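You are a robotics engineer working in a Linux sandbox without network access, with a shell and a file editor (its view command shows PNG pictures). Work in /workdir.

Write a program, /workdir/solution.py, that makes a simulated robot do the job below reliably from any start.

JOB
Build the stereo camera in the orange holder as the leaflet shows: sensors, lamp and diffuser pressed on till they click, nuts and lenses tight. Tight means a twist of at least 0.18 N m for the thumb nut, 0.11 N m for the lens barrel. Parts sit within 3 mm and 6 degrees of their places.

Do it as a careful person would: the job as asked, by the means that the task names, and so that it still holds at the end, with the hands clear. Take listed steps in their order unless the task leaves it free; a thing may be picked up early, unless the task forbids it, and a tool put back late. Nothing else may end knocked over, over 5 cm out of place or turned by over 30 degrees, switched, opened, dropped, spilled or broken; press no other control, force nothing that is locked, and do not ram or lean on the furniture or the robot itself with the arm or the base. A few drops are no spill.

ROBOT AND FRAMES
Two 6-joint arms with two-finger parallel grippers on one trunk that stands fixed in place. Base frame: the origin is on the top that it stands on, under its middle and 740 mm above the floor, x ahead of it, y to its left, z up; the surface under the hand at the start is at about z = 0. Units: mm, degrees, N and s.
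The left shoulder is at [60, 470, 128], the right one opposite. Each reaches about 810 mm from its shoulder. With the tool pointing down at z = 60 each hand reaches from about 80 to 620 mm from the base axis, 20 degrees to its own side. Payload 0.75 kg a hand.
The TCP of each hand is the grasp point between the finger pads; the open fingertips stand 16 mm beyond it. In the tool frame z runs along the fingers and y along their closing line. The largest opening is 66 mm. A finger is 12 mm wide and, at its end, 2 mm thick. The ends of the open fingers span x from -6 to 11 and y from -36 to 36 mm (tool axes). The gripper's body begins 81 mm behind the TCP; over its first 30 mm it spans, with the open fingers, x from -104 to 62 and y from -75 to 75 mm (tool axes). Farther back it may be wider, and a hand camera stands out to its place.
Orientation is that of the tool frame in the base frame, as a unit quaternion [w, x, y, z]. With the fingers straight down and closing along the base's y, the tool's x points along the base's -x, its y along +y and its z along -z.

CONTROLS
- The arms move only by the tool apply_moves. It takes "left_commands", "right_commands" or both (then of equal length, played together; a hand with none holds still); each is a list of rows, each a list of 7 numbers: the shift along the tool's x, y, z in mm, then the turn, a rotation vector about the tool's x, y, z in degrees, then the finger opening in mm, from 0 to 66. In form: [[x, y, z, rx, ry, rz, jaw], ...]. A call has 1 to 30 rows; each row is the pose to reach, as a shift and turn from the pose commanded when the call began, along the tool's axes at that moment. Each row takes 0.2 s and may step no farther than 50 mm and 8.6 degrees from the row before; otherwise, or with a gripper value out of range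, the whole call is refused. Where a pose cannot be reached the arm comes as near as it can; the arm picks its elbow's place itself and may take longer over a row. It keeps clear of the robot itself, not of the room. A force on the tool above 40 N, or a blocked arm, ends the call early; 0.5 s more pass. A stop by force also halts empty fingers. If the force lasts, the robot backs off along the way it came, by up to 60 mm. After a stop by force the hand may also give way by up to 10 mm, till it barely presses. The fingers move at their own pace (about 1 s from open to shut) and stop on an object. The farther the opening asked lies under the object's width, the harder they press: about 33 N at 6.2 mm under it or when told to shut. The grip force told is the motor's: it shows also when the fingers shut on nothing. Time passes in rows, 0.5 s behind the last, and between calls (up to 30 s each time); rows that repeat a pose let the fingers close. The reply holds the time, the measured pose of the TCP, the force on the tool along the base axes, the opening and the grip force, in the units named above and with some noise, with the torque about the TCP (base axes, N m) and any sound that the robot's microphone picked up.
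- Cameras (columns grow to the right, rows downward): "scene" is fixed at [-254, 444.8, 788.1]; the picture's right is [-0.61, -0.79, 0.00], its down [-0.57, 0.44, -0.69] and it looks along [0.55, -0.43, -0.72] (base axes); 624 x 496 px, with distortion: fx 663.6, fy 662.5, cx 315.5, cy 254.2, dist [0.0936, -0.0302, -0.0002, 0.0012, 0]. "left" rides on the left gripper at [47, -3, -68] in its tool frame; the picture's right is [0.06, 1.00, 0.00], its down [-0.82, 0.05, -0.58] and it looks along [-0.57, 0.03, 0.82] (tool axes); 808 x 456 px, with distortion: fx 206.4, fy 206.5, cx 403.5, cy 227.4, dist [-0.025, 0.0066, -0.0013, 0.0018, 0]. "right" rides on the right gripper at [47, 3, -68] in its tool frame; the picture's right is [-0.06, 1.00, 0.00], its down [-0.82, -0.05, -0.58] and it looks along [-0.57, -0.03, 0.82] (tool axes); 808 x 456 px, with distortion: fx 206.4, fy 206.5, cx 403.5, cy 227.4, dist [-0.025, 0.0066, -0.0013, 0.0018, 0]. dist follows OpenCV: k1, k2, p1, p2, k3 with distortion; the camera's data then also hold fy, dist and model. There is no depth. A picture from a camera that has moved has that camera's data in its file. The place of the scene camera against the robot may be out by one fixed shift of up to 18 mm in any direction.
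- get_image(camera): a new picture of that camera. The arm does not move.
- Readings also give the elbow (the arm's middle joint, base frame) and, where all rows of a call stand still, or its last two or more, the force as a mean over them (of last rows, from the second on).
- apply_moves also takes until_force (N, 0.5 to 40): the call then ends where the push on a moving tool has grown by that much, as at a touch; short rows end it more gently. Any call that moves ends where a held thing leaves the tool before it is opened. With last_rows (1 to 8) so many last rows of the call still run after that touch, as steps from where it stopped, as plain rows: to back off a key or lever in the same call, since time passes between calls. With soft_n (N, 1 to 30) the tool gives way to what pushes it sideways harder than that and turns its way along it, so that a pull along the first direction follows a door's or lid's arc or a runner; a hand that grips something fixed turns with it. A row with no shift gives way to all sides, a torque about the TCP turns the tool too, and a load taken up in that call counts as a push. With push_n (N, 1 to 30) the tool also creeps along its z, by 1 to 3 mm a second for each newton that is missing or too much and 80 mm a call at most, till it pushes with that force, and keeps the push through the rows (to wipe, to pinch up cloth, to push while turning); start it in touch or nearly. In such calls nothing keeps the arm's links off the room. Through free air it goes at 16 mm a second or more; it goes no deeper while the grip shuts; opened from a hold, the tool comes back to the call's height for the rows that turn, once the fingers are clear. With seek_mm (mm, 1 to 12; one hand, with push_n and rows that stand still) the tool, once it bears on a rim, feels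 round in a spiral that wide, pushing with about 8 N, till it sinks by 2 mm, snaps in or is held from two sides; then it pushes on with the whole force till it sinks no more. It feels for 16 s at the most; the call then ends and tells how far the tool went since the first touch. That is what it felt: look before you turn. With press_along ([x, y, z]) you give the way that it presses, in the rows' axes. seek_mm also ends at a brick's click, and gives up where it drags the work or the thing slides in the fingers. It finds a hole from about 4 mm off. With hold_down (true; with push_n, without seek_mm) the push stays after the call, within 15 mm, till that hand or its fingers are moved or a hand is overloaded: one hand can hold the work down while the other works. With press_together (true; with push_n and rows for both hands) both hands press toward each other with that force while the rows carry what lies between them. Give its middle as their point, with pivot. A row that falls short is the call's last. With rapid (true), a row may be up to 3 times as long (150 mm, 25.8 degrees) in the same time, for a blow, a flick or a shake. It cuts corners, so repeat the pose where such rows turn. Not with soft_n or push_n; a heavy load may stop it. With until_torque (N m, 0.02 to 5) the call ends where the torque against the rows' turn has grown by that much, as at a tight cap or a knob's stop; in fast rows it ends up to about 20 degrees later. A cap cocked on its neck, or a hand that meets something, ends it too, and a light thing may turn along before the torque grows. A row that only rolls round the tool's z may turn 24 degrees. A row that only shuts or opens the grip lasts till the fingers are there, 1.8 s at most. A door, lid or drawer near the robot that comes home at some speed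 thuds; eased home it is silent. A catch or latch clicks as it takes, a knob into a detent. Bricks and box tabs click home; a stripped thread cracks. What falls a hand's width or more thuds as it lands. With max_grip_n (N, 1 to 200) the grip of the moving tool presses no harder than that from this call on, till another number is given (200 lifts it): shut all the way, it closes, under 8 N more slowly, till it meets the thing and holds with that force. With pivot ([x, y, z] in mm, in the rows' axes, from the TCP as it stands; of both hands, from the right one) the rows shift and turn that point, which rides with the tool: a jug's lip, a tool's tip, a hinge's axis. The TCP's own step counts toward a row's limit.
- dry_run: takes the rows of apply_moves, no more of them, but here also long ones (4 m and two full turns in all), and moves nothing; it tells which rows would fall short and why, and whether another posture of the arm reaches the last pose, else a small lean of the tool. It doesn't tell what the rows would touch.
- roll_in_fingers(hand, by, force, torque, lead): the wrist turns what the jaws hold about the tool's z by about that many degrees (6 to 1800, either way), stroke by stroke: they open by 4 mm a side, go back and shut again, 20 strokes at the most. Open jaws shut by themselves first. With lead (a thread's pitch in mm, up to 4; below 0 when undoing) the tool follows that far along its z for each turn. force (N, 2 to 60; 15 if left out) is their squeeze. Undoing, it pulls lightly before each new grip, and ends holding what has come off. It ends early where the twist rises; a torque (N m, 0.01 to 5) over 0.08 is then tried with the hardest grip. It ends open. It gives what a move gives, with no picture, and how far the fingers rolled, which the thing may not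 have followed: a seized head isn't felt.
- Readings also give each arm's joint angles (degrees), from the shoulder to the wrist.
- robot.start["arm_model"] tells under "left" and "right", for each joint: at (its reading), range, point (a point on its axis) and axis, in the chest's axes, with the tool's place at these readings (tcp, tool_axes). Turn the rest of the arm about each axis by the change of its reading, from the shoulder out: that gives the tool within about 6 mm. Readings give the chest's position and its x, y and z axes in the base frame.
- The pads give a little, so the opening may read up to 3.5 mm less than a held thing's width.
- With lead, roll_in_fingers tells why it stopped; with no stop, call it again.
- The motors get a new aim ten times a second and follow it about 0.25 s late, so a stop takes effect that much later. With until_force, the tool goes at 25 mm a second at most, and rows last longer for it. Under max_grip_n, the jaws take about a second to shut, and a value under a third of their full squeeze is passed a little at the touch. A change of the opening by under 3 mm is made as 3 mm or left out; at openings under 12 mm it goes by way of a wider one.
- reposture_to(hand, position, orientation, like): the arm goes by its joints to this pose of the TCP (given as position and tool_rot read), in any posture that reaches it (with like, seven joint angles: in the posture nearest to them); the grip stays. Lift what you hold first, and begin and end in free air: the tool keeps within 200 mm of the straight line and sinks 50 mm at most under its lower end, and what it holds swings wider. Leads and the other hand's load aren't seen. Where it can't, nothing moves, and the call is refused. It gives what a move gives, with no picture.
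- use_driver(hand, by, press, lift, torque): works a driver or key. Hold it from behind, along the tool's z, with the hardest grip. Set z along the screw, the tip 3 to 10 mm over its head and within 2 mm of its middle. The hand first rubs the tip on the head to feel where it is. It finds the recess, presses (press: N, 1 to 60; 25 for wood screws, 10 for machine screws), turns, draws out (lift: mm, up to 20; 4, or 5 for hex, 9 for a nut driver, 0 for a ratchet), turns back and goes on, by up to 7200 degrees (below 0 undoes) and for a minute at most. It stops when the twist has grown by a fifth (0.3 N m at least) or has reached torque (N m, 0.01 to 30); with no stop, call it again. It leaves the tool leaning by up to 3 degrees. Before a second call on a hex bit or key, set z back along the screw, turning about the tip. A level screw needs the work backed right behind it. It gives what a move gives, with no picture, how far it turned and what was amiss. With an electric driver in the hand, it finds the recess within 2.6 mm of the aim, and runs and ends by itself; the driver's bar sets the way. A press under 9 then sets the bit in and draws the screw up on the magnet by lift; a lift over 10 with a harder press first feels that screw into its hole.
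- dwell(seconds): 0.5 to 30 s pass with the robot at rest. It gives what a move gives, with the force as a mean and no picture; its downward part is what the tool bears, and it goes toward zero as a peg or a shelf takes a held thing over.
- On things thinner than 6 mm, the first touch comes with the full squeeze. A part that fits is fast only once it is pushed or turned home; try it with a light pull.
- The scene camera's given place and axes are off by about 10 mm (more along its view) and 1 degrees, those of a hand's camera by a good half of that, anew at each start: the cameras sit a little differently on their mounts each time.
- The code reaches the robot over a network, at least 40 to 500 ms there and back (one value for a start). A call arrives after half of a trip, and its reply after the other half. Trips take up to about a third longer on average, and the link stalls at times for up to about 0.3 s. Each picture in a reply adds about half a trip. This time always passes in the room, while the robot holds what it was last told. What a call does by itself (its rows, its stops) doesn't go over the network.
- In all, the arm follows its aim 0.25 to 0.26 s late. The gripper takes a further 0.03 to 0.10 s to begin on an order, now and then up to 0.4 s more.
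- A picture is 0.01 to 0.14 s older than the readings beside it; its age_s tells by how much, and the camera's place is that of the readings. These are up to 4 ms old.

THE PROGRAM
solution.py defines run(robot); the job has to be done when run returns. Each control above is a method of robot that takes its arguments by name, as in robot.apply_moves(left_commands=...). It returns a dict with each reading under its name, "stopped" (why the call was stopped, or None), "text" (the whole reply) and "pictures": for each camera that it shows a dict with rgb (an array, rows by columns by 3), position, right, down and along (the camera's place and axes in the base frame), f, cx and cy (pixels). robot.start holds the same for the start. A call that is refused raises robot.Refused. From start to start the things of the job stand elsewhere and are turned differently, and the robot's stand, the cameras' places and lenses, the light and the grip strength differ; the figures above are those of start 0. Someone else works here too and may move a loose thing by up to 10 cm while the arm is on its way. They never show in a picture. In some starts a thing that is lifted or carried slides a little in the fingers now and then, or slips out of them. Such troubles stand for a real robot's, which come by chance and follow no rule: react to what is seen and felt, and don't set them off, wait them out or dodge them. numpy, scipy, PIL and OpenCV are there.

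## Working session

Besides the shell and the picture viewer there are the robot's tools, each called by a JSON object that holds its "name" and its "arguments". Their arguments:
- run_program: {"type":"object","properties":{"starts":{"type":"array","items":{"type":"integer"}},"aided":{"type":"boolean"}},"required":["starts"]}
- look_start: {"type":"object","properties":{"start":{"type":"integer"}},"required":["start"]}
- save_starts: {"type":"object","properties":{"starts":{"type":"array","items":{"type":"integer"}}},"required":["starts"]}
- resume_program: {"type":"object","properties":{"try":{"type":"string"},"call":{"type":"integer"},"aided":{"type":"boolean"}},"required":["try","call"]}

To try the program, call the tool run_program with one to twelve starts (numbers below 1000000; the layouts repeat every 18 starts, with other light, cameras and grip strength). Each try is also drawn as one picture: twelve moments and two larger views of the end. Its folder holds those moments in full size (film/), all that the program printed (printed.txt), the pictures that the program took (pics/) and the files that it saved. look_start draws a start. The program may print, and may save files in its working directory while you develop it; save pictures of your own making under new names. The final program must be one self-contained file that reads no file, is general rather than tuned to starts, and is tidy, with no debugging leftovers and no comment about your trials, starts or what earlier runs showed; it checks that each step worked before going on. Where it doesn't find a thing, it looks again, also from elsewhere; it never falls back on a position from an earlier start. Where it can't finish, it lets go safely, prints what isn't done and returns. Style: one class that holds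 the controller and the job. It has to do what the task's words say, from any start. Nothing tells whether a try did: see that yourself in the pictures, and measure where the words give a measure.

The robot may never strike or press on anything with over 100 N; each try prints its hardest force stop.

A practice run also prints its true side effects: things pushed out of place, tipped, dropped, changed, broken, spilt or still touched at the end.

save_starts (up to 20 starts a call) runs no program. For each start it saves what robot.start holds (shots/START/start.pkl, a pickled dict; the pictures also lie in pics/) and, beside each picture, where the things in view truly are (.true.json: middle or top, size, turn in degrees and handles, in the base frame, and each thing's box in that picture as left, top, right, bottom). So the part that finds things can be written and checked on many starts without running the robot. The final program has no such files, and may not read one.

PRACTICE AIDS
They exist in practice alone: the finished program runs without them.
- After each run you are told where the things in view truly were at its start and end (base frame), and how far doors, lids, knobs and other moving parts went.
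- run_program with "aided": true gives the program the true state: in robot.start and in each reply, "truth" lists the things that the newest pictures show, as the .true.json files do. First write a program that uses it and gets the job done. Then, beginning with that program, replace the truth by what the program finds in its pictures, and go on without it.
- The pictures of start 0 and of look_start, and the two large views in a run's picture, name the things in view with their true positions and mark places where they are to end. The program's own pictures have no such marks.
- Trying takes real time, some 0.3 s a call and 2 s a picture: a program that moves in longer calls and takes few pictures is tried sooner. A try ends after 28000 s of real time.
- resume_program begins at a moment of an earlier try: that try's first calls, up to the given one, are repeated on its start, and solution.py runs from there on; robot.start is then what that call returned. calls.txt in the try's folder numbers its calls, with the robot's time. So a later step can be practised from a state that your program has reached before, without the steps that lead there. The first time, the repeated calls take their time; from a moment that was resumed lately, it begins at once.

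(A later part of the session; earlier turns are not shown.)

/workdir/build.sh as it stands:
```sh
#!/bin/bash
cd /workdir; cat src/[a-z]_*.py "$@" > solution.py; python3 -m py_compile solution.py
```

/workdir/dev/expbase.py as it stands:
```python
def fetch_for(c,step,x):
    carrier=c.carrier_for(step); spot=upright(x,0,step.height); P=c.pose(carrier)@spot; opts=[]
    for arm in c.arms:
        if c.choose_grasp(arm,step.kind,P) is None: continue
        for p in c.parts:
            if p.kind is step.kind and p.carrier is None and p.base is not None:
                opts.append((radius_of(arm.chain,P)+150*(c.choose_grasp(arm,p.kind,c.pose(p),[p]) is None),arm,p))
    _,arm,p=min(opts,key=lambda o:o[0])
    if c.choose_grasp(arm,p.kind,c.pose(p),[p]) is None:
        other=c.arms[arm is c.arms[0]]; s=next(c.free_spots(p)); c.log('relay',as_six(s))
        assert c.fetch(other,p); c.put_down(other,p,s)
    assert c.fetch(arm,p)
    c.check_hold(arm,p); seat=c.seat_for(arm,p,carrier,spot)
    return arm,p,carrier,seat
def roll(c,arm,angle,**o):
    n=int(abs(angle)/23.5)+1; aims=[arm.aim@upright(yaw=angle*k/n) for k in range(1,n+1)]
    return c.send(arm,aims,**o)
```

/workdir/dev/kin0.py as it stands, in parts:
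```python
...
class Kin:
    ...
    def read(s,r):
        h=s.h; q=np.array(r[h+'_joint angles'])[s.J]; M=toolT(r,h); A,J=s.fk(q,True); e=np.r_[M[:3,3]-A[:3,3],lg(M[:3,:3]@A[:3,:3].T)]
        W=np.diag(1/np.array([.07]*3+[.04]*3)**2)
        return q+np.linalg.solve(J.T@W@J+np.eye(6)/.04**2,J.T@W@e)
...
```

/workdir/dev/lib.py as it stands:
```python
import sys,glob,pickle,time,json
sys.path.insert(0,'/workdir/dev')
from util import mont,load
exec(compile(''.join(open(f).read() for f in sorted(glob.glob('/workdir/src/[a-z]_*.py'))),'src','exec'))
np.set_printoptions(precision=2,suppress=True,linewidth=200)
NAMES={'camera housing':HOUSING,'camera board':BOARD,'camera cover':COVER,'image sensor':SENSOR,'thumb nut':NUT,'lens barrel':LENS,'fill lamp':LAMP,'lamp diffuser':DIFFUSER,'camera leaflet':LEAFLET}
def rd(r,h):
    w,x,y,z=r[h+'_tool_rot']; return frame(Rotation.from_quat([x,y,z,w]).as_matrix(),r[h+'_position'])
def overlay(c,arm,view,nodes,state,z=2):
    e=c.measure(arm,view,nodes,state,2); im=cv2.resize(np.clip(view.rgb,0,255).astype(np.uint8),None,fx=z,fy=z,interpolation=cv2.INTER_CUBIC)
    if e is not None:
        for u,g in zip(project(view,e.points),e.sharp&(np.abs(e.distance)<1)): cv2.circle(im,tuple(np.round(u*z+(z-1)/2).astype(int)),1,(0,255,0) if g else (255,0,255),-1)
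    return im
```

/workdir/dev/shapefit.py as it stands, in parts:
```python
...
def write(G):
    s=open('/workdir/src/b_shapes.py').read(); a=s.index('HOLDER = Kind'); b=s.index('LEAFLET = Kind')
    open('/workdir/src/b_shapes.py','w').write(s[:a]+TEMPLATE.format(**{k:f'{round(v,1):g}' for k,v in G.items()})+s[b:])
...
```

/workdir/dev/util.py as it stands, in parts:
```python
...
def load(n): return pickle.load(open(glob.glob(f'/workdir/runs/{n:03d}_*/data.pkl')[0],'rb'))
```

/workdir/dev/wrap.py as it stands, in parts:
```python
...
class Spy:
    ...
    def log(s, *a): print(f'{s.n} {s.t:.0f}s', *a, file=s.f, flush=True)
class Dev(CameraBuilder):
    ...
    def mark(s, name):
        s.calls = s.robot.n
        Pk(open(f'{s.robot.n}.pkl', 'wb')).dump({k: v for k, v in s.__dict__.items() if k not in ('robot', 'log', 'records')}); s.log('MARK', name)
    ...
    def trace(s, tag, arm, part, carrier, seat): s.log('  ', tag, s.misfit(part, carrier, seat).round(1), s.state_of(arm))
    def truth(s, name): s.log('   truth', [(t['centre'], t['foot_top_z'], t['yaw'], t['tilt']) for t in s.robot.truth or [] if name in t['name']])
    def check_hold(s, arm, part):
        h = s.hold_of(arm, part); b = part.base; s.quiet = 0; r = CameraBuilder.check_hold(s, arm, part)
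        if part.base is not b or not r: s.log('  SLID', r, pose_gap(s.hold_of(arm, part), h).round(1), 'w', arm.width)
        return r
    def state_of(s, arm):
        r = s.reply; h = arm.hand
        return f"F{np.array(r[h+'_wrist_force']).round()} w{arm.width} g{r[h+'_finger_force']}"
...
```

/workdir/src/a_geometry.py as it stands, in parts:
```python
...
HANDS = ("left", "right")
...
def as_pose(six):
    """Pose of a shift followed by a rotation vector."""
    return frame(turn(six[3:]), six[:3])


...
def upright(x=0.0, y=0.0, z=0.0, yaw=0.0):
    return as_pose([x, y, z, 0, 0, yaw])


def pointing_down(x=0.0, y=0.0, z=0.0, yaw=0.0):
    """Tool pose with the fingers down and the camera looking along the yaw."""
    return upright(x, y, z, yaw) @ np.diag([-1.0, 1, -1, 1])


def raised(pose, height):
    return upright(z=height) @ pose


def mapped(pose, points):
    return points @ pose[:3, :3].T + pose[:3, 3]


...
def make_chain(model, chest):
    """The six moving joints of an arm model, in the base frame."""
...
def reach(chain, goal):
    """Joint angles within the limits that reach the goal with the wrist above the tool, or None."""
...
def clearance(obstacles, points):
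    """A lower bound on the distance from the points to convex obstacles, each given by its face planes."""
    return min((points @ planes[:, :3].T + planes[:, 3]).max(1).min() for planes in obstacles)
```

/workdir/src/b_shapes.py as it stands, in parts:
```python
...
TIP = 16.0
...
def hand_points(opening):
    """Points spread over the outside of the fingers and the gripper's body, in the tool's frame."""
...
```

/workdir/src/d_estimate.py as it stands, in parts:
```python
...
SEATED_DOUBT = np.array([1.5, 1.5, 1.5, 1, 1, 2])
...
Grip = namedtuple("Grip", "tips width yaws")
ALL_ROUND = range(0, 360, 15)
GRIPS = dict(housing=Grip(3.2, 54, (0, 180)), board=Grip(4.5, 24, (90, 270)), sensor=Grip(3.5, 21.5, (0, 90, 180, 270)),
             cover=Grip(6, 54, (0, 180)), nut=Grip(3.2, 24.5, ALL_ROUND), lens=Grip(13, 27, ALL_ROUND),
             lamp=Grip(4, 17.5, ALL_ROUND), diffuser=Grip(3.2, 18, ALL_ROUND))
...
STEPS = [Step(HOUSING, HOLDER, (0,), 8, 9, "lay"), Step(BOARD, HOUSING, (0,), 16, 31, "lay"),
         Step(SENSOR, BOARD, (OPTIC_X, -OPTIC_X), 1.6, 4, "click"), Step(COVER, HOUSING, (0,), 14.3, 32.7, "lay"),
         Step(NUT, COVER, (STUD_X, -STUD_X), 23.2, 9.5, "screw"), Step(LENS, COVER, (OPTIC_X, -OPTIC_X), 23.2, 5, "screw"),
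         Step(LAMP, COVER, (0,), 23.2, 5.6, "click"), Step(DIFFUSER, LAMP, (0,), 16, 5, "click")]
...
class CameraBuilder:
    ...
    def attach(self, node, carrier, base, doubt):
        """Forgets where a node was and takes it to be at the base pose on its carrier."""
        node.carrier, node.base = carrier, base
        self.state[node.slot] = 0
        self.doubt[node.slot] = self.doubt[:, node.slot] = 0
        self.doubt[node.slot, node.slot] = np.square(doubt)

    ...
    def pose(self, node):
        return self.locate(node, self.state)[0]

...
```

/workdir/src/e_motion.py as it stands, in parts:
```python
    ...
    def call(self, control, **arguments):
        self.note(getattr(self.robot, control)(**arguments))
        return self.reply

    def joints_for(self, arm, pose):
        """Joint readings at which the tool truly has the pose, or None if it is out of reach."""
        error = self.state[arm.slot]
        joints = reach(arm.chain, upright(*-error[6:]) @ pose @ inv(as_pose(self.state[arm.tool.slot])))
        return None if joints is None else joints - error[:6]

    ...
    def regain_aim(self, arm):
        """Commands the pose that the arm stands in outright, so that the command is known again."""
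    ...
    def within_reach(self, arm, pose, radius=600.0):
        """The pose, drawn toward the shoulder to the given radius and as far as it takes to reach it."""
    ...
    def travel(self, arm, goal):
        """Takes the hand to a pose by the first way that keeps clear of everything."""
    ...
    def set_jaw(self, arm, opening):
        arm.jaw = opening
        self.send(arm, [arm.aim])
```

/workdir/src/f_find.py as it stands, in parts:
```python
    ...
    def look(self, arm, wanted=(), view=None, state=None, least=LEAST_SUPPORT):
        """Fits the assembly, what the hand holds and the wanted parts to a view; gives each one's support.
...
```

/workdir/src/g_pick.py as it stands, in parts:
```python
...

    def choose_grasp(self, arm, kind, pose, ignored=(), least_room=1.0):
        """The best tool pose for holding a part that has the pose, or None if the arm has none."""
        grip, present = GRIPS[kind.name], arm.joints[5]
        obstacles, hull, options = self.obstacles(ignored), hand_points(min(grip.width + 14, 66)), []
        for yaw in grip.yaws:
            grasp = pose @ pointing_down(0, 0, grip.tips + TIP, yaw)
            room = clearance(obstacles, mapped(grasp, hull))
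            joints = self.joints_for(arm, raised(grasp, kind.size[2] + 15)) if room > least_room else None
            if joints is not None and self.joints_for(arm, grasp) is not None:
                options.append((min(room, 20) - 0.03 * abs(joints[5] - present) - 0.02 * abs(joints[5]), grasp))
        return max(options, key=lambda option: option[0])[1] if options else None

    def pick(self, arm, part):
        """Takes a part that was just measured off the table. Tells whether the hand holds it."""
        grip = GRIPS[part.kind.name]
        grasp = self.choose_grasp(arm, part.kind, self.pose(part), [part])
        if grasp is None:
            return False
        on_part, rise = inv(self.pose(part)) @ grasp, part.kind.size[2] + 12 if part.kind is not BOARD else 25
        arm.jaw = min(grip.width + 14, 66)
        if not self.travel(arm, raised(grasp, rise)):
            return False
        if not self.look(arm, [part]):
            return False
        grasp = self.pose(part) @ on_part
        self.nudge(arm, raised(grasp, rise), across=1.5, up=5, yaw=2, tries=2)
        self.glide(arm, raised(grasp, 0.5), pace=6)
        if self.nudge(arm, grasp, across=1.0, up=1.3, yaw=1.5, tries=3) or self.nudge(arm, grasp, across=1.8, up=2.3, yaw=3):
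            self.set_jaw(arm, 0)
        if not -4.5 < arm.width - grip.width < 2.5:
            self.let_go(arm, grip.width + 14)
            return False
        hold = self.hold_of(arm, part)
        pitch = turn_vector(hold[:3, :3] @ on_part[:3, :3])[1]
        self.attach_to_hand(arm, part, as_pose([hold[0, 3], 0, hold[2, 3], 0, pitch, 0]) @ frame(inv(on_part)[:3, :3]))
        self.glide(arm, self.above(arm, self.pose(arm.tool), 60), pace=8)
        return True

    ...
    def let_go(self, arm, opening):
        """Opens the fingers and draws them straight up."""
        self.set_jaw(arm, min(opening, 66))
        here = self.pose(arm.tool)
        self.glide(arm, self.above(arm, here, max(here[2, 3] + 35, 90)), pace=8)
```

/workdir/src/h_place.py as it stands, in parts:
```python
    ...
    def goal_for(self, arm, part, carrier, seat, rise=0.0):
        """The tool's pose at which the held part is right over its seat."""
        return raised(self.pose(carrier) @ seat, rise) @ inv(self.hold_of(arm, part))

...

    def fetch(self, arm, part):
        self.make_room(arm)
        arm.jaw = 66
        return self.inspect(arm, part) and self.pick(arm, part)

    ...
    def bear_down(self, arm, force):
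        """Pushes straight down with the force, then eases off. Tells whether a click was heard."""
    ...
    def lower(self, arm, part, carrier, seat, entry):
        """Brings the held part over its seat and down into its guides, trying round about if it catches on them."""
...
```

```bash
cd /workdir; cat > dev/exp10.py <<'E'
def run(robot):
    lens=robot.start['time_s']>600
    c=Dev(robot,'018_start0/254.pkl' if lens else '016_start0/231.pkl'); arm,p,carrier,seat=c.cur
    def T():
        return np.mean([c.reply[arm.hand+'_ft_torque'][2]]).round(2), float(arm.joints[5].round(1))
    def Y():
        t=c.robot.get_image(camera=arm.hand)['truth']; return [(x['name'][-5:],x['centre'][:2],x['yaw'],x['tilt']) for x in t if abs(x['centre'][0]-340)<9 and x['name'][-4:] in ('rrel',' nut','over')]
    c.set_jaw(arm,35); roll(c,arm,-170); c.set_jaw(arm,0); roll(c,arm,60 if lens else 140); c.log(T(),Y())
    n=0
    for k in range(22):
        roll(c,arm,4); a=T(); c.call('dwell',seconds=0.5); c.log(a,T(),Y(),c.state_of(arm)); n+=a[0]>.15
        if n>5: break
    c.set_jaw(arm,35); c.log('open',T(),Y())
E
./build.sh dev/wrap.py dev/expbase.py dev/exp10.py
```

```text
(no output)
```

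{"name": "resume_program", "arguments": {"try": "016_start0", "call": 226, "aided": true}}

```text
start 0: the program ran to its end; ended at 541 s after 40 calls; force stops 0; side effects: none; picture: runs/019_start0/film.png
truly, at the start (base frame, mm): camera housing middle [132.0, 188.0, 24.0], turned -130.0 degrees; camera board middle [311.0, 212.0, 8.0], turned -56.0 degrees; camera cover middle [376.0, -246.0, 15.0], turned -85.0 degrees; image sensor middle [412.0, 130.0, 7.0], turned 37.0 degrees; thumb nut middle [227.0, -75.0, 6.0], turned -1.0 degrees; lens barrel middle [178.0, -365.0, 14.0], turned 51.0 degrees; image sensor middle [462.0, 266.0, 7.0], turned 33.0 degrees; thumb nut middle [227.0, -468.0, 6.0], turned -120.0 degrees; lens barrel middle [415.0, -78.0, 14.0], turned -175.0 degrees; fill lamp middle [462.0, -1.0, 11.0], turned 164.0 degrees; lamp diffuser middle [206.0, -128.0, 8.0], turned -179.0 degrees; camera leaflet middle [589.0, -20.0, 133.0], turned -90.0 degrees
truly, at the end (base frame, mm): camera housing middle [339.0, -20.0, 32.0], turned -90.0 degrees; camera cover middle [339.0, -20.0, 37.0], turned -90.0 degrees; thumb nut middle [339.0, 62.0, 51.0], turned -5.0 degrees; lens barrel middle [178.0, -365.0, 14.0], turned 51.0 degrees; thumb nut middle [227.0, -468.0, 6.0], turned -120.0 degrees; lens barrel middle [415.0, -78.0, 14.0], turned -175.0 degrees; fill lamp middle [462.0, -1.0, 11.0], turned 164.0 degrees; lamp diffuser middle [206.0, -128.0, 8.0], turned -179.0 degrees; camera leaflet middle [589.0, -20.0, 133.0], turned -90.0 degrees
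```

{"name": "resume_program", "arguments": {"try": "018_start0", "call": 290, "aided": true}}

```text
start 0: the program ran to its end; ended at 677 s after 55 calls; force stops 0; side effects: none; picture: runs/020_start0/film.png
truly, at the start (base frame, mm): camera housing middle [132.0, 188.0, 24.0], turned -130.0 degrees; camera board middle [311.0, 212.0, 8.0], turned -56.0 degrees; camera cover middle [376.0, -246.0, 15.0], turned -85.0 degrees; image sensor middle [412.0, 130.0, 7.0], turned 37.0 degrees; thumb nut middle [227.0, -75.0, 6.0], turned -1.0 degrees; lens barrel middle [178.0, -365.0, 14.0], turned 51.0 degrees; image sensor middle [462.0, 266.0, 7.0], turned 33.0 degrees; thumb nut middle [227.0, -468.0, 6.0], turned -120.0 degrees; lens barrel middle [415.0, -78.0, 14.0], turned -175.0 degrees; fill lamp middle [462.0, -1.0, 11.0], turned 164.0 degrees; lamp diffuser middle [206.0, -128.0, 8.0], turned -179.0 degrees; camera leaflet middle [589.0, -20.0, 133.0], turned -90.0 degrees
truly, at the end (base frame, mm): camera housing middle [339.0, -21.0, 32.0], turned -90.0 degrees; camera cover middle [339.0, -21.0, 37.0], turned -90.0 degrees; thumb nut middle [339.0, 61.0, 51.0], turned 4.0 degrees; lens barrel middle [178.0, -365.0, 14.0], turned 51.0 degrees; thumb nut middle [227.0, -468.0, 6.0], turned -120.0 degrees; lens barrel middle [339.0, 15.0, 59.0], turned -134.0 degrees; fill lamp middle [462.0, -1.0, 11.0], turned 164.0 degrees; lamp diffuser middle [206.0, -128.0, 8.0], turned -179.0 degrees; camera leaflet middle [589.0, -20.0, 133.0], turned -90.0 degrees
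```

```bash
cd /workdir; for r in 019 020; do cut -c1-190 runs/${r}_start0/log.txt | sed 's/np.float64//g;s/\.0,/,/g;s/\.0\]/]/g;s/[()'"'"']//g'; cat runs/${r}_start0/printed.txt | tail -5; done
```

```text
236 502s 0.06, -54.0 [cover, [339, -20], -90, 0, b nut, [339, 62], 33, 0]
239 506s 0.09, -58.3 0.05, -58.4 [cover, [339, -20], -90, 0, b nut, [339, 62], 29, 0] F[0. 2. 0.] w24.3 g33.0
242 509s 0.09, -62.2 0.12, -62.6 [cover, [339, -20], -90, 0, b nut, [339, 62], 25, 0] F[ 0.  0. -0.] w24.3 g33.2
245 512s 0.09, -66.3 0.08, -66.4 [cover, [339, -20], -90, 0, b nut, [339, 62], 21, 0] F[-0.  1. -0.] w24.3 g33.2
248 515s 0.1, -70.1 0.13, -70.3 [cover, [339, -20], -90, 0, b nut, [339, 62], 17, 0] F[-0.  0. -0.] w24.3 g33.5
251 518s 0.11, -74.3 0.11, -74.5 [cover, [339, -20], -90, 0, b nut, [339, 62], 13, 0] F[ 0.  1. -1.] w24.3 g33.5
254 522s 0.18, -78.0 0.1, -78.3 [cover, [339, -20], -90, 0, b nut, [339, 62], 9, 0] F[-0.  1. -2.] w24.3 g33.3
257 525s 0.2, -81.9 0.17, -82.2 [cover, [339, -20], -90, 0, b nut, [339, 62], 6, 0] F[-1.  1.  0.] w24.3 g33.0
260 528s 0.28, -85.6 0.2, -86.1 [cover, [339, -20], -90, 0, b nut, [339, 62], 2, 0] F[ 1.  0. -0.] w24.3 g32.9
263 532s 0.35, -89.4 0.25, -89.8 [cover, [339, -20], -90, 0, b nut, [339, 62], -2, 0] F[ 1.  0. -1.] w24.3 g32.9
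266 535s 0.33, -93.5 0.27, -93.9 [cover, [339, -20], -90, 0, b nut, [340, 62], -4, 0] F[ 1. -0.  1.] w24.5 g33.0
269 538s 0.29, -97.8 0.26, -98.1 [cover, [339, -20], -90, 0, b nut, [340, 62], -5, 0] F[-0.  1.  0.] w24.6 g33.3
271 540s open -0.02, -98.8 [cover, [339, -20], -90, 0, b nut, [339, 62], -5, 0]
259 621s 0.01, 39.6 [cover, [339, -21], -90, 0, b nut, [339, 61], 4, 0, arrel, [339, 15], -75, 0]
262 625s 0.05, 43.8 0.08, 43.9 [cover, [339, -21], -90, 0, b nut, [339, 61], 4, 0, arrel, [339, 15], -79, 0] F[-1. -4.  0.] w26.6 g3
265 628s 0.06, 47.8 0.1, 47.8 [cover, [339, -21], -90, 0, b nut, [339, 61], 4, 0, arrel, [339, 15], -83, 0] F[ 1. -2. -0.] w26.6 g32
268 631s 0.01, 52.1 0.02, 52.2 [cover, [339, -21], -90, 0, b nut, [339, 61], 4, 0, arrel, [339, 15], -87, 0] F[6. 9. 2.] w26.6 g32.8
271 634s 0.07, 56.2 0.06, 56.3 [cover, [339, -21], -90, 0, b nut, [339, 61], 4, 0, arrel, [339, 15], -92, 0] F[6. 9. 3.] w26.4 g33.0
274 638s 0.08, 60.1 0.06, 60.2 [cover, [339, -21], -90, 0, b nut, [339, 61], 4, 0, arrel, [339, 15], -96, 0] F[ 1.  2. -0.] w26.2 g3
277 641s 0.04, 64.2 0.05, 64.3 [cover, [339, -21], -90, 0, b nut, [339, 61], 4, 0, arrel, [339, 15], -101, 0] F[-2. -2. -1.] w26.2 g
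280 644s -0.01, 68.2 0.03, 68.2 [cover, [339, -21], -90, 0, b nut, [339, 61], 4, 0, arrel, [339, 15], -105, 0] F[ 6. 10.  2.] w26.2 
283 648s 0.08, 71.9 0.06, 72.0 [cover, [339, -21], -90, 1, b nut, [339, 61], 4, 1, arrel, [339, 15], -109, 1] F[ -6. -14.  -0.] w26.
286 651s 0.07, 76.0 0.08, 76.1 [cover, [339, -21], -90, 1, b nut, [340, 61], 4, 1, arrel, [339, 15], -113, 1] F[5. 7. 1.] w26.2 g33.
289 654s 0.1, 79.9 0.12, 80.0 [cover, [339, -21], -90, 1, b nut, [340, 61], 4, 1, arrel, [339, 15], -117, 1] F[ 5. 10.  2.] w26.2 g3
292 658s 0.19, 83.5 0.21, 83.7 [cover, [339, -21], -90, 0, b nut, [339, 61], 4, 0, arrel, [339, 15], -121, 0] F[-3. -7. -0.] w26.2 g
295 661s 0.21, 87.7 0.19, 87.9 [cover, [339, -21], -90, 0, b nut, [339, 61], 4, 0, arrel, [339, 15], -125, 0] F[-0. -0. -0.] w26.2 g
298 664s 0.22, 91.5 0.23, 91.5 [cover, [339, -21], -90, 0, b nut, [339, 61], 4, 0, arrel, [339, 15], -129, 0] F[2. 4. 0.] w26.2 g33.
301 667s 0.22, 95.2 0.2, 95.2 [cover, [339, -21], -90, 0, b nut, [339, 61], 4, 0, arrel, [339, 15], -132, 0] F[ 7. 12.  4.] w26.2 g3
304 670s 0.35, 98.9 0.33, 99.0 [cover, [339, -21], -90, 0, b nut, [339, 61], 4, 0, arrel, [339, 15], -134, 0] F[5. 9. 1.] w26.4 g32.
307 674s 0.34, 103.1 0.33, 103.3 [cover, [339, -21], -90, 0, b nut, [339, 61], 4, 0, arrel, [339, 15], -134, 0] F[-3. -5. -0.] w26.6
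309 676s open 0.04, 104.0 [cover, [339, -21], -90, 0, b nut, [339, 61], 4, 0, arrel, [339, 15], -134, 0]
```

```bash
cd /workdir; tail -2 runs/020_start0/calls.txt | cut -c1-100; cat > dev/exp10.py <<'E'
def run(robot):
    c=Dev(robot,'018_start0/254.pkl'); c.robot.n=345; arm,p,carrier,seat=c.cur; G=lambda r:c.goal_for(arm,p,carrier,seat,r); M=lambda t:c.trace(t,arm,p,carrier,seat)
    arm.jaw=35; c.regain_aim(arm); c.attach(p,carrier,seat,SEATED_DOUBT); c.let_go(arm,36); c.look(arm); M('free')
    for step in STEPS[6:]:
        arm,p,carrier,seat=fetch_for(c,step,0)
        c.travel(arm,G(step.entry+35)); c.check_hold(arm,p); c.cur=arm,p,carrier,seat; c.mark('high '+p.kind.name)
        c.log(c.lower(arm,p,carrier,seat,step.entry+2))
        for f in (3,8,13,18,23):
            k=c.bear_down(arm,f); M(f'pushed {f} {c.pushed}'); c.check_hold(arm,p); M('seen'); c.truth(p.kind.name)
            if k: break
        c.attach(p,carrier,seat,SEATED_DOUBT); c.let_go(arm,GRIPS[p.kind.name].width+12); c.look(arm); M('free'); c.truth(p.kind.name); c.mark('placed '+p.kind.name)
    for yaw in (0,60,120):
        c.travel(arm,c.within_reach(arm,c.pose(c.holder)@pointing_down(0,0,130,yaw+180)@upright(-40))); c.look(arm)
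E
./build.sh dev/wrap.py dev/expbase.py dev/exp10.py
```

```text
344 675.9 s apply_moves
345 676.3 s get_image
```

{"name": "resume_program", "arguments": {"try": "020_start0", "call": 345, "aided": true}}

```text
start 0: the program crashed; ended at 694 s after 7 calls; force stops 0; side effects: none; picture: runs/021_start0/film.png
truly, at the start (base frame, mm): camera housing middle [132.0, 188.0, 24.0], turned -130.0 degrees; camera board middle [311.0, 212.0, 8.0], turned -56.0 degrees; camera cover middle [376.0, -246.0, 15.0], turned -85.0 degrees; image sensor middle [412.0, 130.0, 7.0], turned 37.0 degrees; thumb nut middle [227.0, -75.0, 6.0], turned -1.0 degrees; lens barrel middle [178.0, -365.0, 14.0], turned 51.0 degrees; image sensor middle [462.0, 266.0, 7.0], turned 33.0 degrees; thumb nut middle [227.0, -468.0, 6.0], turned -120.0 degrees; lens barrel middle [415.0, -78.0, 14.0], turned -175.0 degrees; fill lamp middle [462.0, -1.0, 11.0], turned 164.0 degrees; lamp diffuser middle [206.0, -128.0, 8.0], turned -179.0 degrees; camera leaflet middle [589.0, -20.0, 133.0], turned -90.0 degrees
truly, at the end (base frame, mm): camera housing middle [339.0, -21.0, 32.0], turned -90.0 degrees; camera cover middle [339.0, -21.0, 37.0], turned -90.0 degrees; thumb nut middle [339.0, 61.0, 51.0], turned 4.0 degrees; lens barrel middle [178.0, -365.0, 14.0], turned 51.0 degrees; image sensor middle [339.0, -57.0, 33.0], turned 0.0 degrees; thumb nut middle [227.0, -468.0, 6.0], turned -120.0 degrees; lens barrel middle [339.0, 15.0, 59.0], turned -134.0 degrees; fill lamp middle [462.0, -1.0, 11.0], turned 164.0 degrees; lamp diffuser middle [206.0, -128.0, 8.0], turned -179.0 degrees; camera leaflet middle [589.0, -20.0, 133.0], turned -90.0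 degrees
Traceback (most recent call last):
  File "solution.py", line 1322, in run
    arm,p,carrier,seat=fetch_for(c,step,0)
                       ~~~~~~~~~^^^^^^^^^^
  File "solution.py", line 1311, in fetch_for
    assert c.fetch(other,p); c.put_down(other,p,s)
           ~~~~~~~^^^^^^^^^
AssertionError
```

```bash
cd /workdir; cut -c1-190 runs/021_start0/log.txt | grep -v travel; cat runs/021_start0/printed.txt | tail -5
```

```text
349 682s   fit r d [ 0.1  0.7  0.   0.  -0.1  0. ] hold:0.98 hous:0.81 cove:0.72 nut:0.88 lens:0.89
349 682s    free [ 0.8  0.2 -0.5 -0.1 -0.2  0.1] F[-4. -6. -4.] w34.6 g0.0
349 682s relay [180.   0.   0.   0.   0.   0.]
352 694s   fit l d [ 0.1  0.1 -0.3 -0.  -0.  -0. ] hold:0.97 hous:0.73 cove:0.68 nut:0.78 lens:0.90 lamp:0.98
352 694s inspect l lamp [466.    0.7  -0.    0.   -0.  160.3] -> True 
352 694s pick l lamp [466.    0.7  -0.    0.   -0.  160.3] -> False F[-6.  8. -3.] w65.9 g0.0
                       ~~~~~~~~~^^^^^^^^^^
  File "solution.py", line 1311, in fetch_for
    assert c.fetch(other,p); c.put_down(other,p,s)
           ~~~~~~~^^^^^^^^^
AssertionError
```

```bash
cd /workdir/dev; cat util.py | head -30; ls ../shots | tr '\n' ' '; cat > t_reach.py <<'E'
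from lib import *
st=pickle.load(open('/workdir/shots/0/start.pkl','rb'))
ch={h:make_chain(st['arm_model'][h],np.array(st['chest position'])) for h in HANDS}
c=ch['left']; print(c.points,c.axes,c.tool[:3,3],ch['right'].axes[:,2])
import builtins
for bend in (21,16):
  LEAST_BEND=bend
  for z in (20,40,60,80,115,170):
    print(bend,z,[max(r for r in range(400,720,2) if reach(c,upright(60+r,470,z)@as_pose([0,0,0,0,-lean,0])@pointing_down()) is not None) for lean in (0,5,10,15)])
for s in range(18):
    T={}
    for f in glob.glob(f'/workdir/shots/{s}/**/*.true.json',recursive=True):
        j=json.load(open(f)); 
        for t in (j if isinstance(j,list) else j.get('things',[])): T[(t['name'],tuple(t['centre']))]=t
    R=sorted(((min(np.hypot(k[1][0]-60,k[1][1]-a) for a in (470,-470)).round(),k[0][-6:]) for k in T if 'leaflet' not in k[0]),reverse=True)
    print(s,len(T),[(int(a),b) for a,b in R[:3]],[(k[1][:2],T[k]['yaw']) for k in T if 'leaflet' in k[0]])
E
python3 t_reach.py
```

```text
import cv2,numpy as np,pickle,glob
def mont(ims,cols,fn,scale=1.0,labels=None):
    ims=[cv2.resize(i,None,fx=scale,fy=scale,interpolation=cv2.INTER_CUBIC if scale>1 else cv2.INTER_AREA) for i in ims]
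    h=max(i.shape[0] for i in ims); w=max(i.shape[1] for i in ims); rows=(len(ims)+cols-1)//cols
    M=np.zeros((rows*h,cols*w,3),np.uint8)
    for k,im in enumerate(ims):
        im=np.ascontiguousarray(im)
        cv2.putText(im,str(k if labels is None else labels[k]),(4,16),0,0.5,(255,0,255),1)
        M[k//cols*h:k//cols*h+im.shape[0],k%cols*w:k%cols*w+im.shape[1]]=im
    cv2.imwrite(fn,M[...,::-1])
def load(n): return pickle.load(open(glob.glob(f'/workdir/runs/{n:03d}_*/data.pkl')[0],'rb'))
0 1 10 11 12 13 14 15 16 17 2 3 4 5 6 7 8 9 [[ 60.  469.9  80.1]
 [ 60.  469.9 128.1]
 [140.6 370.4 405.9]
 [263.3 219.  450.8]
 [324.7 143.3 473.2]
 [323.9 144.2 368.5]] [[ 0.    0.   -1.  ]
 [ 0.78  0.63  0.  ]
 [ 0.78  0.63  0.  ]
 [-0.61  0.76 -0.22]
 [ 0.78  0.63 -0.  ]
 [ 0.01 -0.01  1.  ]] [323.2 145.  273.5] [ 1.    0.    0.    0.17  0.   -1.  ]
21 20 [594, 612, 630, 646]
21 40 [592, 610, 628, 646]
21 60 [588, 606, 624, 642]
21 80 [584, 600, 618, 636]
21 115 [572, 590, 608, 626]
21 170 [552, 570, 588, 606]
16 20 [594, 612, 630, 646]
16 40 [592, 610, 628, 646]
16 60 [588, 606, 624, 642]
16 80 [584, 600, 618, 636]
16 115 [572, 590, 608, 626]
16 170 [552, 570, 588, 606]
0 12 [(618, 'l lamp'), (529, 'barrel'), (489, 'sensor')] [((589.0, -20.0), -90.0)]
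1 12 [(503, ' cover'), (475, 'ffuser'), (453, 'sensor')] [((534.0, 234.0), -94.0)]
2 12 [(496, 'barrel'), (439, 'sensor'), (428, 'sensor')] [((571.0, -40.0), -90.0)]
3 12 [(534, 'sensor'), (524, ' cover'), (521, 'sensor')] [((639.0, -20.0), -90.0)]
4 12 [(578, 'l lamp'), (472, 'ffuser'), (423, 'barrel')] [((543.0, 179.0), -91.0)]
5 12 [(568, ' board'), (438, 'barrel'), (422, ' cover')] [((536.0, 140.0), -90.0)]
6 12 [(588, 'mb nut'), (488, 'sensor'), (482, 'sensor')] [((570.0, -8.0), -91.0)]
7 11 [(543, 'mb nut'), (531, 'sensor'), (526, 'l lamp')] [((628.0, 68.0), -92.0)]
8 12 [(603, 'barrel'), (489, 'l lamp'), (487, ' cover')] [((614.0, 7.0), -86.0)]
9 12 [(436, 'mb nut'), (415, 'barrel'), (413, 'sensor')] [((539.0, 130.0), -90.0)]
10 12 [(523, 'mb nut'), (444, ' board'), (414, 'sensor')] [((539.0, 30.0), -90.0)]
11 12 [(487, 'mb nut'), (472, 'ffuser'), (436, ' cover')] [((464.0, 134.0), -93.0)]
12 12 [(566, 'sensor'), (564, 'barrel'), (517, ' cover')] [((612.0, 43.0), -92.0)]
13 12 [(550, 'mb nut'), (430, 'ousing'), (417, 'barrel')] [((529.0, 33.0), -94.0)]
14 11 [(522, ' cover'), (452, 'mb nut'), (441, 'sensor')] [((489.0, -20.0), -90.0)]
15 12 [(477, ' cover'), (473, 'l lamp'), (457, 'sensor')] [((502.0, 132.0), -99.0)]
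16 12 [(608, 'barrel'), (540, 'mb nut'), (526, 'ffuser')] [((640.0, 34.0), -91.0)]
17 12 [(556, ' cover'), (504, 'mb nut'), (498, 'barrel')] [((617.0, 49.0), -91.0)]
```

```bash
cd /workdir; python3 - <<'E'
p='src/g_pick.py'; s=open(p).read()
a=s.index('    def choose_grasp'); b=s.index('    def pick(')
s=s[:a]+'''    def choose_grasp(self, arm, kind, pose, ignored=(), least_room=1.0, leans=(0,)):
        """The best tool pose for holding a part that has the pose, or None if the arm has none."""
        grip, present = GRIPS[kind.name], arm.joints[5]
        obstacles, hull, options = self.obstacles(ignored), hand_points(min(grip.width + 14, 66)), []
        for yaw, lean in itertools.product(grip.yaws, leans):
            grasp = pose @ pointing_down(0, 0, grip.tips + 0.1 * abs(lean), yaw) @ as_pose([0, 0, 0, 0, lean, 0]) @ upright(z=-TIP)
            room = clearance(obstacles, mapped(grasp, hull))
            joints = self.joints_for(arm, raised(grasp, kind.size[2] + 15)) if room > least_room else None
            if joints is not None and self.joints_for(arm, grasp) is not None:
                effort = 0.03 * abs(joints[5] - present) + 0.02 * abs(joints[5]) + 0.3 * abs(lean) + 0.3 * max(35 - joints[2], 0)
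                options.append((min(room, 20) - effort, grasp))
        return max(options, key=lambda option: option[0])[1] if options else None

'''+s[b:]
s=s.replace("def pick(self, arm, part):","def pick(self, arm, part, leans=(0,)):").replace("self.choose_grasp(arm, part.kind, self.pose(part), [part])","self.choose_grasp(arm, part.kind, self.pose(part), [part], leans=leans)")
open(p,'w').write(s)
p='src/h_place.py'; s=open(p).read()
s=s.replace("def fetch(self, arm, part):","def fetch(self, arm, part, leans=(0,)):").replace("self.pick(arm, part)","self.pick(arm, part, leans)")
open(p,'w').write(s)
p='src/d_estimate.py'; s=open(p).read()
s=s.replace("ALL_ROUND = range(0, 360, 15)\n","ALL_ROUND = range(0, 360, 15)\nLEANS = (0, 8, -8, 15, -15, 22, -22, 30, -30)\n")
open(p,'w').write(s)
E
sed -i 's/assert c.fetch(other,p); /assert c.fetch(other,p,LEANS); /' dev/expbase.py; ./build.sh dev/wrap.py dev/expbase.py dev/exp10.py
```

```text
(no output)
```

{"name": "resume_program", "arguments": {"try": "020_start0", "call": 345, "aided": true}}

```text
start 0: the program ran to its end; ended at 861 s after 86 calls; force stops 2, the hardest at 40 N; side effects: none; picture: runs/022_start0/film.png
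truly, at the start (base frame, mm): camera housing middle [132.0, 188.0, 24.0], turned -130.0 degrees; camera board middle [311.0, 212.0, 8.0], turned -56.0 degrees; camera cover middle [376.0, -246.0, 15.0], turned -85.0 degrees; image sensor middle [412.0, 130.0, 7.0], turned 37.0 degrees; thumb nut middle [227.0, -75.0, 6.0], turned -1.0 degrees; lens barrel middle [178.0, -365.0, 14.0], turned 51.0 degrees; image sensor middle [462.0, 266.0, 7.0], turned 33.0 degrees; thumb nut middle [227.0, -468.0, 6.0], turned -120.0 degrees; lens barrel middle [415.0, -78.0, 14.0], turned -175.0 degrees; fill lamp middle [462.0, -1.0, 11.0], turned 164.0 degrees; lamp diffuser middle [206.0, -128.0, 8.0], turned -179.0 degrees; camera leaflet middle [589.0, -20.0, 133.0], turned -90.0 degrees
truly, at the end (base frame, mm): camera housing middle [339.0, -21.0, 32.0], turned -90.0 degrees; camera cover middle [339.0, -21.0, 37.0], turned -90.0 degrees; thumb nut middle [339.0, 61.0, 51.0], turned 4.0 degrees; lens barrel middle [178.0, -365.0, 14.0], turned 51.0 degrees; image sensor middle [339.0, -57.0, 33.0], turned 0.0 degrees; thumb nut middle [227.0, -468.0, 6.0], turned -120.0 degrees; lens barrel middle [339.0, 15.0, 59.0], turned -134.0 degrees; fill lamp middle [339.0, -21.0, 55.0], turned -179.0 degrees; lamp diffuser middle [339.0, -21.0, 69.0], turned 176.0 degrees; camera leaflet middle [589.0, -20.0, 133.0], turned -90.0 degrees
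```

```bash
cd /workdir; cut -c1-190 runs/022_start0/log.txt | grep -v travel | tail -n +3; cat runs/022_start0/printed.txt | tail -5
```

```text
349 682s relay [180.   0.   0.   0.   0.   0.]
352 693s   fit l d [ 0.2  0.  -0.2 -0.1 -0.1 -0. ] hold:0.96 hous:0.73 cove:0.72 nut:0.78 lens:0.92 lamp:0.98
352 693s inspect l lamp [465.9   0.7  -0.   -0.   -0.  176.6] -> True 
354 698s   fit l d [-0.2 -0.1 -0.1  0.1  0.  -0. ] hold:0.84 hous:0.67 lamp:0.96
360 712s pick l lamp [  4.9  -1.3  21.7  21.3  -2.8 163.7] -> True F[ 2. -3.  1.] w17.0 g33.6
362 718s   fit l d [-0.  -0.1 -0.1 -0.1  0.1 -0. ] hold:0.98 hous:0.33 lamp:0.43
370 741s   fit r d [ 0.2 -0.1 -0.1 -0.1 -0.1 -0. ] hold:0.97 hous:0.75 cove:0.87 nut:1.00 lens:0.78 lamp:0.95
370 741s inspect r lamp [ 179.     1.8    0.     0.     0.  -176.9] -> True 
372 744s   fit r d [ 0.1 -0.1  0.   0.   0.  -0. ] hold:1.00 hous:0.30 cove:1.00 lamp:0.93
375 752s pick r lamp [  0.2  -0.   19.2  -0.3   0.  180. ] -> True F[ 0. -3. -1.] w16.8 g32.7
376 752s   fit r d [ 0.1  0.   0.1  0.  -0.1 -0. ] hold:0.83 hous:0.67 cove:1.00 lamp:0.91
378 759s   fit r d [ 0.4  0.5  0.   0.1 -0.   0. ] hold:0.69 cove:0.97 lens:0.83 lamp:0.94
378 759s MARK high lamp
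380 763s   fit r d [ 0.2  0.3  0.2 -0.   0.1  0. ] hold:0.71 cove:0.96 lens:0.89 lamp:0.97
380 763s    hover [-0.4  0.1 12.5  0.2  0.2  0.2] F[-0.  1. -2.] w16.8 g32.6
381 770s    entry [-1.1  0.2  2.6  0.   0.6 -0.1] F[-2. -5.  8.] w16.6 g33.2
382 770s   fit r d [-0.3 -0.2 -0.1 -0.   0.  -0. ] hold:1.00 cove:0.72 lens:0.70 lamp:0.91
382 770s    seen [-0.4 -0.1  2.7  0.   0.5 -0.1] F[-2. -5.  8.] w16.6 g33.2
382 770s True
384 774s    pushed 3 [5.1, 8.0, 16.4] [-0.2 -0.   2.8 -0.1  0.5 -0.1] F[-3. -4. -4.] w16.6 g33.0
385 774s   fit r d [-0.1 -0.3  0.1 -0.   0.   0. ] hold:1.00 cove:0.97 lens:0.79 lamp:0.88
385 774s    seen [ 0.2  0.   3.1 -0.1  0.6 -0.1] F[-3. -4. -4.] w16.6 g33.0
385 774s    truth [([340.0, -20.0, 58.0], [47.0, 69.0], -178.0, 3), ([206.0, -128.0, 8.0], [0.0, 17.0], -179.0, 0)]
386 776s    * apply_moves {} None {'heard': 'snap'}
387 777s    pushed 8 [0.4, -0.9, 15.6] [ 0.9 -0.1  0.8 -0.1  0.4 -0.1] F[-3. -4. -3.] w16.6 g32.7
388 777s   fit r d [ 0.1  0.2  0.1 -0.   0.   0. ] hold:1.00 cove:0.95 lens:0.89 lamp:0.97
388 777s    seen [ 0.7 -0.1  1.  -0.1  0.4 -0.1] F[-3. -4. -3.] w16.6 g32.7
388 777s    truth [([340.0, -20.0, 56.0], [45.0, 67.0], -178.0, 3), ([206.0, -128.0, 8.0], [0.0, 17.0], -179.0, 0)]
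391 782s   fit r d [-0.   0.1 -0.2  0.   0.1  0. ] hold:1.00 cove:0.99 nut:0.58 lens:0.86 lamp:1.00
391 782s    free [ 0.4 -0.1  1.1 -0.1 -0.2 -0. ] F[ 6. 10.  3.] w29.8 g0.3
391 782s    truth [([340.0, -20.0, 56.0], [45.0, 67.0], -178.0, 2), ([206.0, -128.0, 8.0], [0.0, 17.0], -179.0, 0)]
391 782s MARK placed lamp
393 787s   fit r d [-0.1 -0.   0.  -0.1  0.   0. ] hold:0.94 hous:0.39 cove:0.91 lens:0.89 lamp:0.94 diff:1.00
393 787s inspect r diffuser [ 209.7 -126.6   -0.     0.     0.    93.1] -> True 
395 791s   fit r d [ 0. -0.  0.  0. -0. -0.] hold:1.00 cove:0.08 diff:1.00
398 799s pick r diffuser [ -0.1   0.1  19.6   0.    0.  -30. ] -> True F[2. 4. 1.] w16.6 g33.1
399 799s   fit r d [-0.  -0.3  0.  -0.   0.  -0. ] hold:0.97 hous:0.50 cove:0.33 diff:0.85
401 804s   fit r d [ 0.1  0.4  0.2  0.1  0.  -0. ] hold:0.92 hous:0.42 cove:1.00 lens:0.50 lamp:0.98 diff:0.95
401 804s MARK high diffuser
403 807s   fit r d [ 0.1  0.4  0.1  0.   0.  -0. ] hold:0.58 cove:0.99 lens:0.95 lamp:1.00 diff:0.95
404 810s    hover [-0.3  0.4 11.  -0.1  0.1 -0. ] F[-4. -4. -3.] w16.6 g32.9
405 817s    * apply_moves {} None {'heard': 'snap'}
405 817s    entry [-0.3  0.5 -0.2 -0.   0.  -0.1] F[-1. -1.  6.] w16.6 g32.7
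406 817s   fit r d [ 0.3  0.1  0.1 -0.   0.   0. ] hold:1.00 cove:0.97 lens:0.86 lamp:1.00 diff:1.00
406 817s    seen [-0.4  0.2  0.  -0.1 -0.  -0.1] F[-1. -1.  6.] w16.6 g32.7
406 817s True
408 820s    pushed 3 [1.1, 0.3, 11.4] [-0.3  0.7  0.2 -0.1  0.   0. ] F[ -7. -10.  -6.] w16.6 g33.0
409 820s   fit r d [ 0.3 -0.   0.1 -0.   0.1  0. ] hold:1.00 cove:0.97 lens:0.83 lamp:1.00 diff:1.00
409 820s    seen [-0.4  0.4  0.3 -0.1  0.   0. ] F[ -7. -10.  -6.] w16.6 g33.0
409 820s    truth [([339.0, -21.0, 70.0], [61.0, 78.0], 178.0, 0)]
411 824s    pushed 8 [1.0, 1.8, 18.7] [-0.5  0.4  0.1 -0.2 -0.2  0. ] F[-2. -3. -3.] w16.6 g33.2
412 824s   fit r d [ 0.2  0.1  0.1 -0.   0.1  0. ] hold:1.00 cove:0.97 lens:0.83 lamp:1.00 diff:1.00
412 824s    seen [-0.5  0.3  0.2 -0.2 -0.2  0. ] F[-2. -3. -3.] w16.6 g33.2
412 824s    truth [([339.0, -21.0, 69.0], [61.0, 78.0], 178.0, 0)]
414 828s    pushed 13 [4.4, 8.2, 26.6] [-0.8  0.3 -2.7 -0.3 -0.3 -0. ] F[2. 0. 1.] w16.6 g33.1
415 828s   fit r d [-0.1 -0.   0.1 -0.   0.1  0. ] hold:0.94 cove:0.97 lens:0.94 lamp:0.92 diff:0.21
415 828s   fit r d [-0.1 -0.   0.1 -0.   0.1  0. ] hold:1.00 cove:0.98 lens:0.93 lamp:0.92 diff:1.00
415 828s   SLID True [-0.5 -0.1 -2.5 -0.1  0.9 -0. ] w 16.6
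415 828s    seen [-0.5  0.2 -0.1  0.2  0.4 -0. ] F[2. 0. 1.] w16.6 g33.1
415 828s    truth [([339.0, -21.0, 69.0], [61.0, 78.0], 176.0, 1)]
416 832s    * apply_moves {} stopped in row 7 (right hand): the force on the tool passed its limit at 40 N (the readings are from after the stop); the commanded pose is now the measured one 
417 833s    pushed 18 [-2.1, -4.6, 1.6] [-0.4  0.2 -0.2  0.2  0.2 -0. ] F[-2. -4. -0.] w16.6 g33.6
418 833s   fit r d [ 0.1  0.   0.1 -0.   0.   0. ] hold:1.00 cove:0.98 lens:0.90 lamp:1.00 diff:1.00
418 833s    seen [-0.5  0.3  0.   0.3  0.3 -0. ] F[-2. -4. -0.] w16.6 g33.6
418 833s    truth [([339.0, -21.0, 69.0], [61.0, 78.0], 176.0, 1)]
419 836s    * apply_moves {} stopped in row 6 (right hand): the force on the tool passed its limit at 40 N (the readings are from after the stop); the commanded pose is now the measured one 
420 837s    pushed 23 [-2.0, -3.7, 2.0] [-0.5  0.2 -0.1  0.2  0.3 -0. ] F[5. 9. 9.] w16.6 g32.9
421 837s   fit r d [ 0.   0.   0.1 -0.   0.   0. ] hold:1.00 cove:0.98 lens:0.93 lamp:1.00 diff:0.94
421 837s    seen [-0.5  0.3  0.   0.3  0.4 -0. ] F[5. 9. 9.] w16.6 g32.9
421 837s    truth [([339.0, -21.0, 69.0], [61.0, 78.0], 176.0, 1)]
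424 842s   fit r d [ 0.1 -0.1 -0.2 -0.   0.  -0. ] hold:0.97 hous:0.33 cove:0.99 nut:0.58 lens:0.87 lamp:1.00 diff:0.97
424 842s    free [-0.3  0.3  0.4  0.   0.   0. ] F[ 5. 10.  3.] w29.8 g0.1
424 842s    truth [([339.0, -21.0, 69.0], [61.0, 78.0], 176.0, 0)]
424 842s MARK placed diffuser
427 851s   fit r d [ 0.2  0.3 -0.  -0.1 -0.   0. ] hold:1.00 hous:0.71 cove:0.97 lens:0.57 diff:1.00
429 856s   fit r d [ 0.1  0.3 -0.1 -0.1  0.  -0. ] hold:0.97 hous:0.86 cove:0.98 lens:0.80 diff:1.00
431 860s   fit r d [ 0.   0.2  0.   0.1 -0.   0.1] hold:0.85 cove:0.97 nut:0.95 lens:0.87 diff:1.00
```

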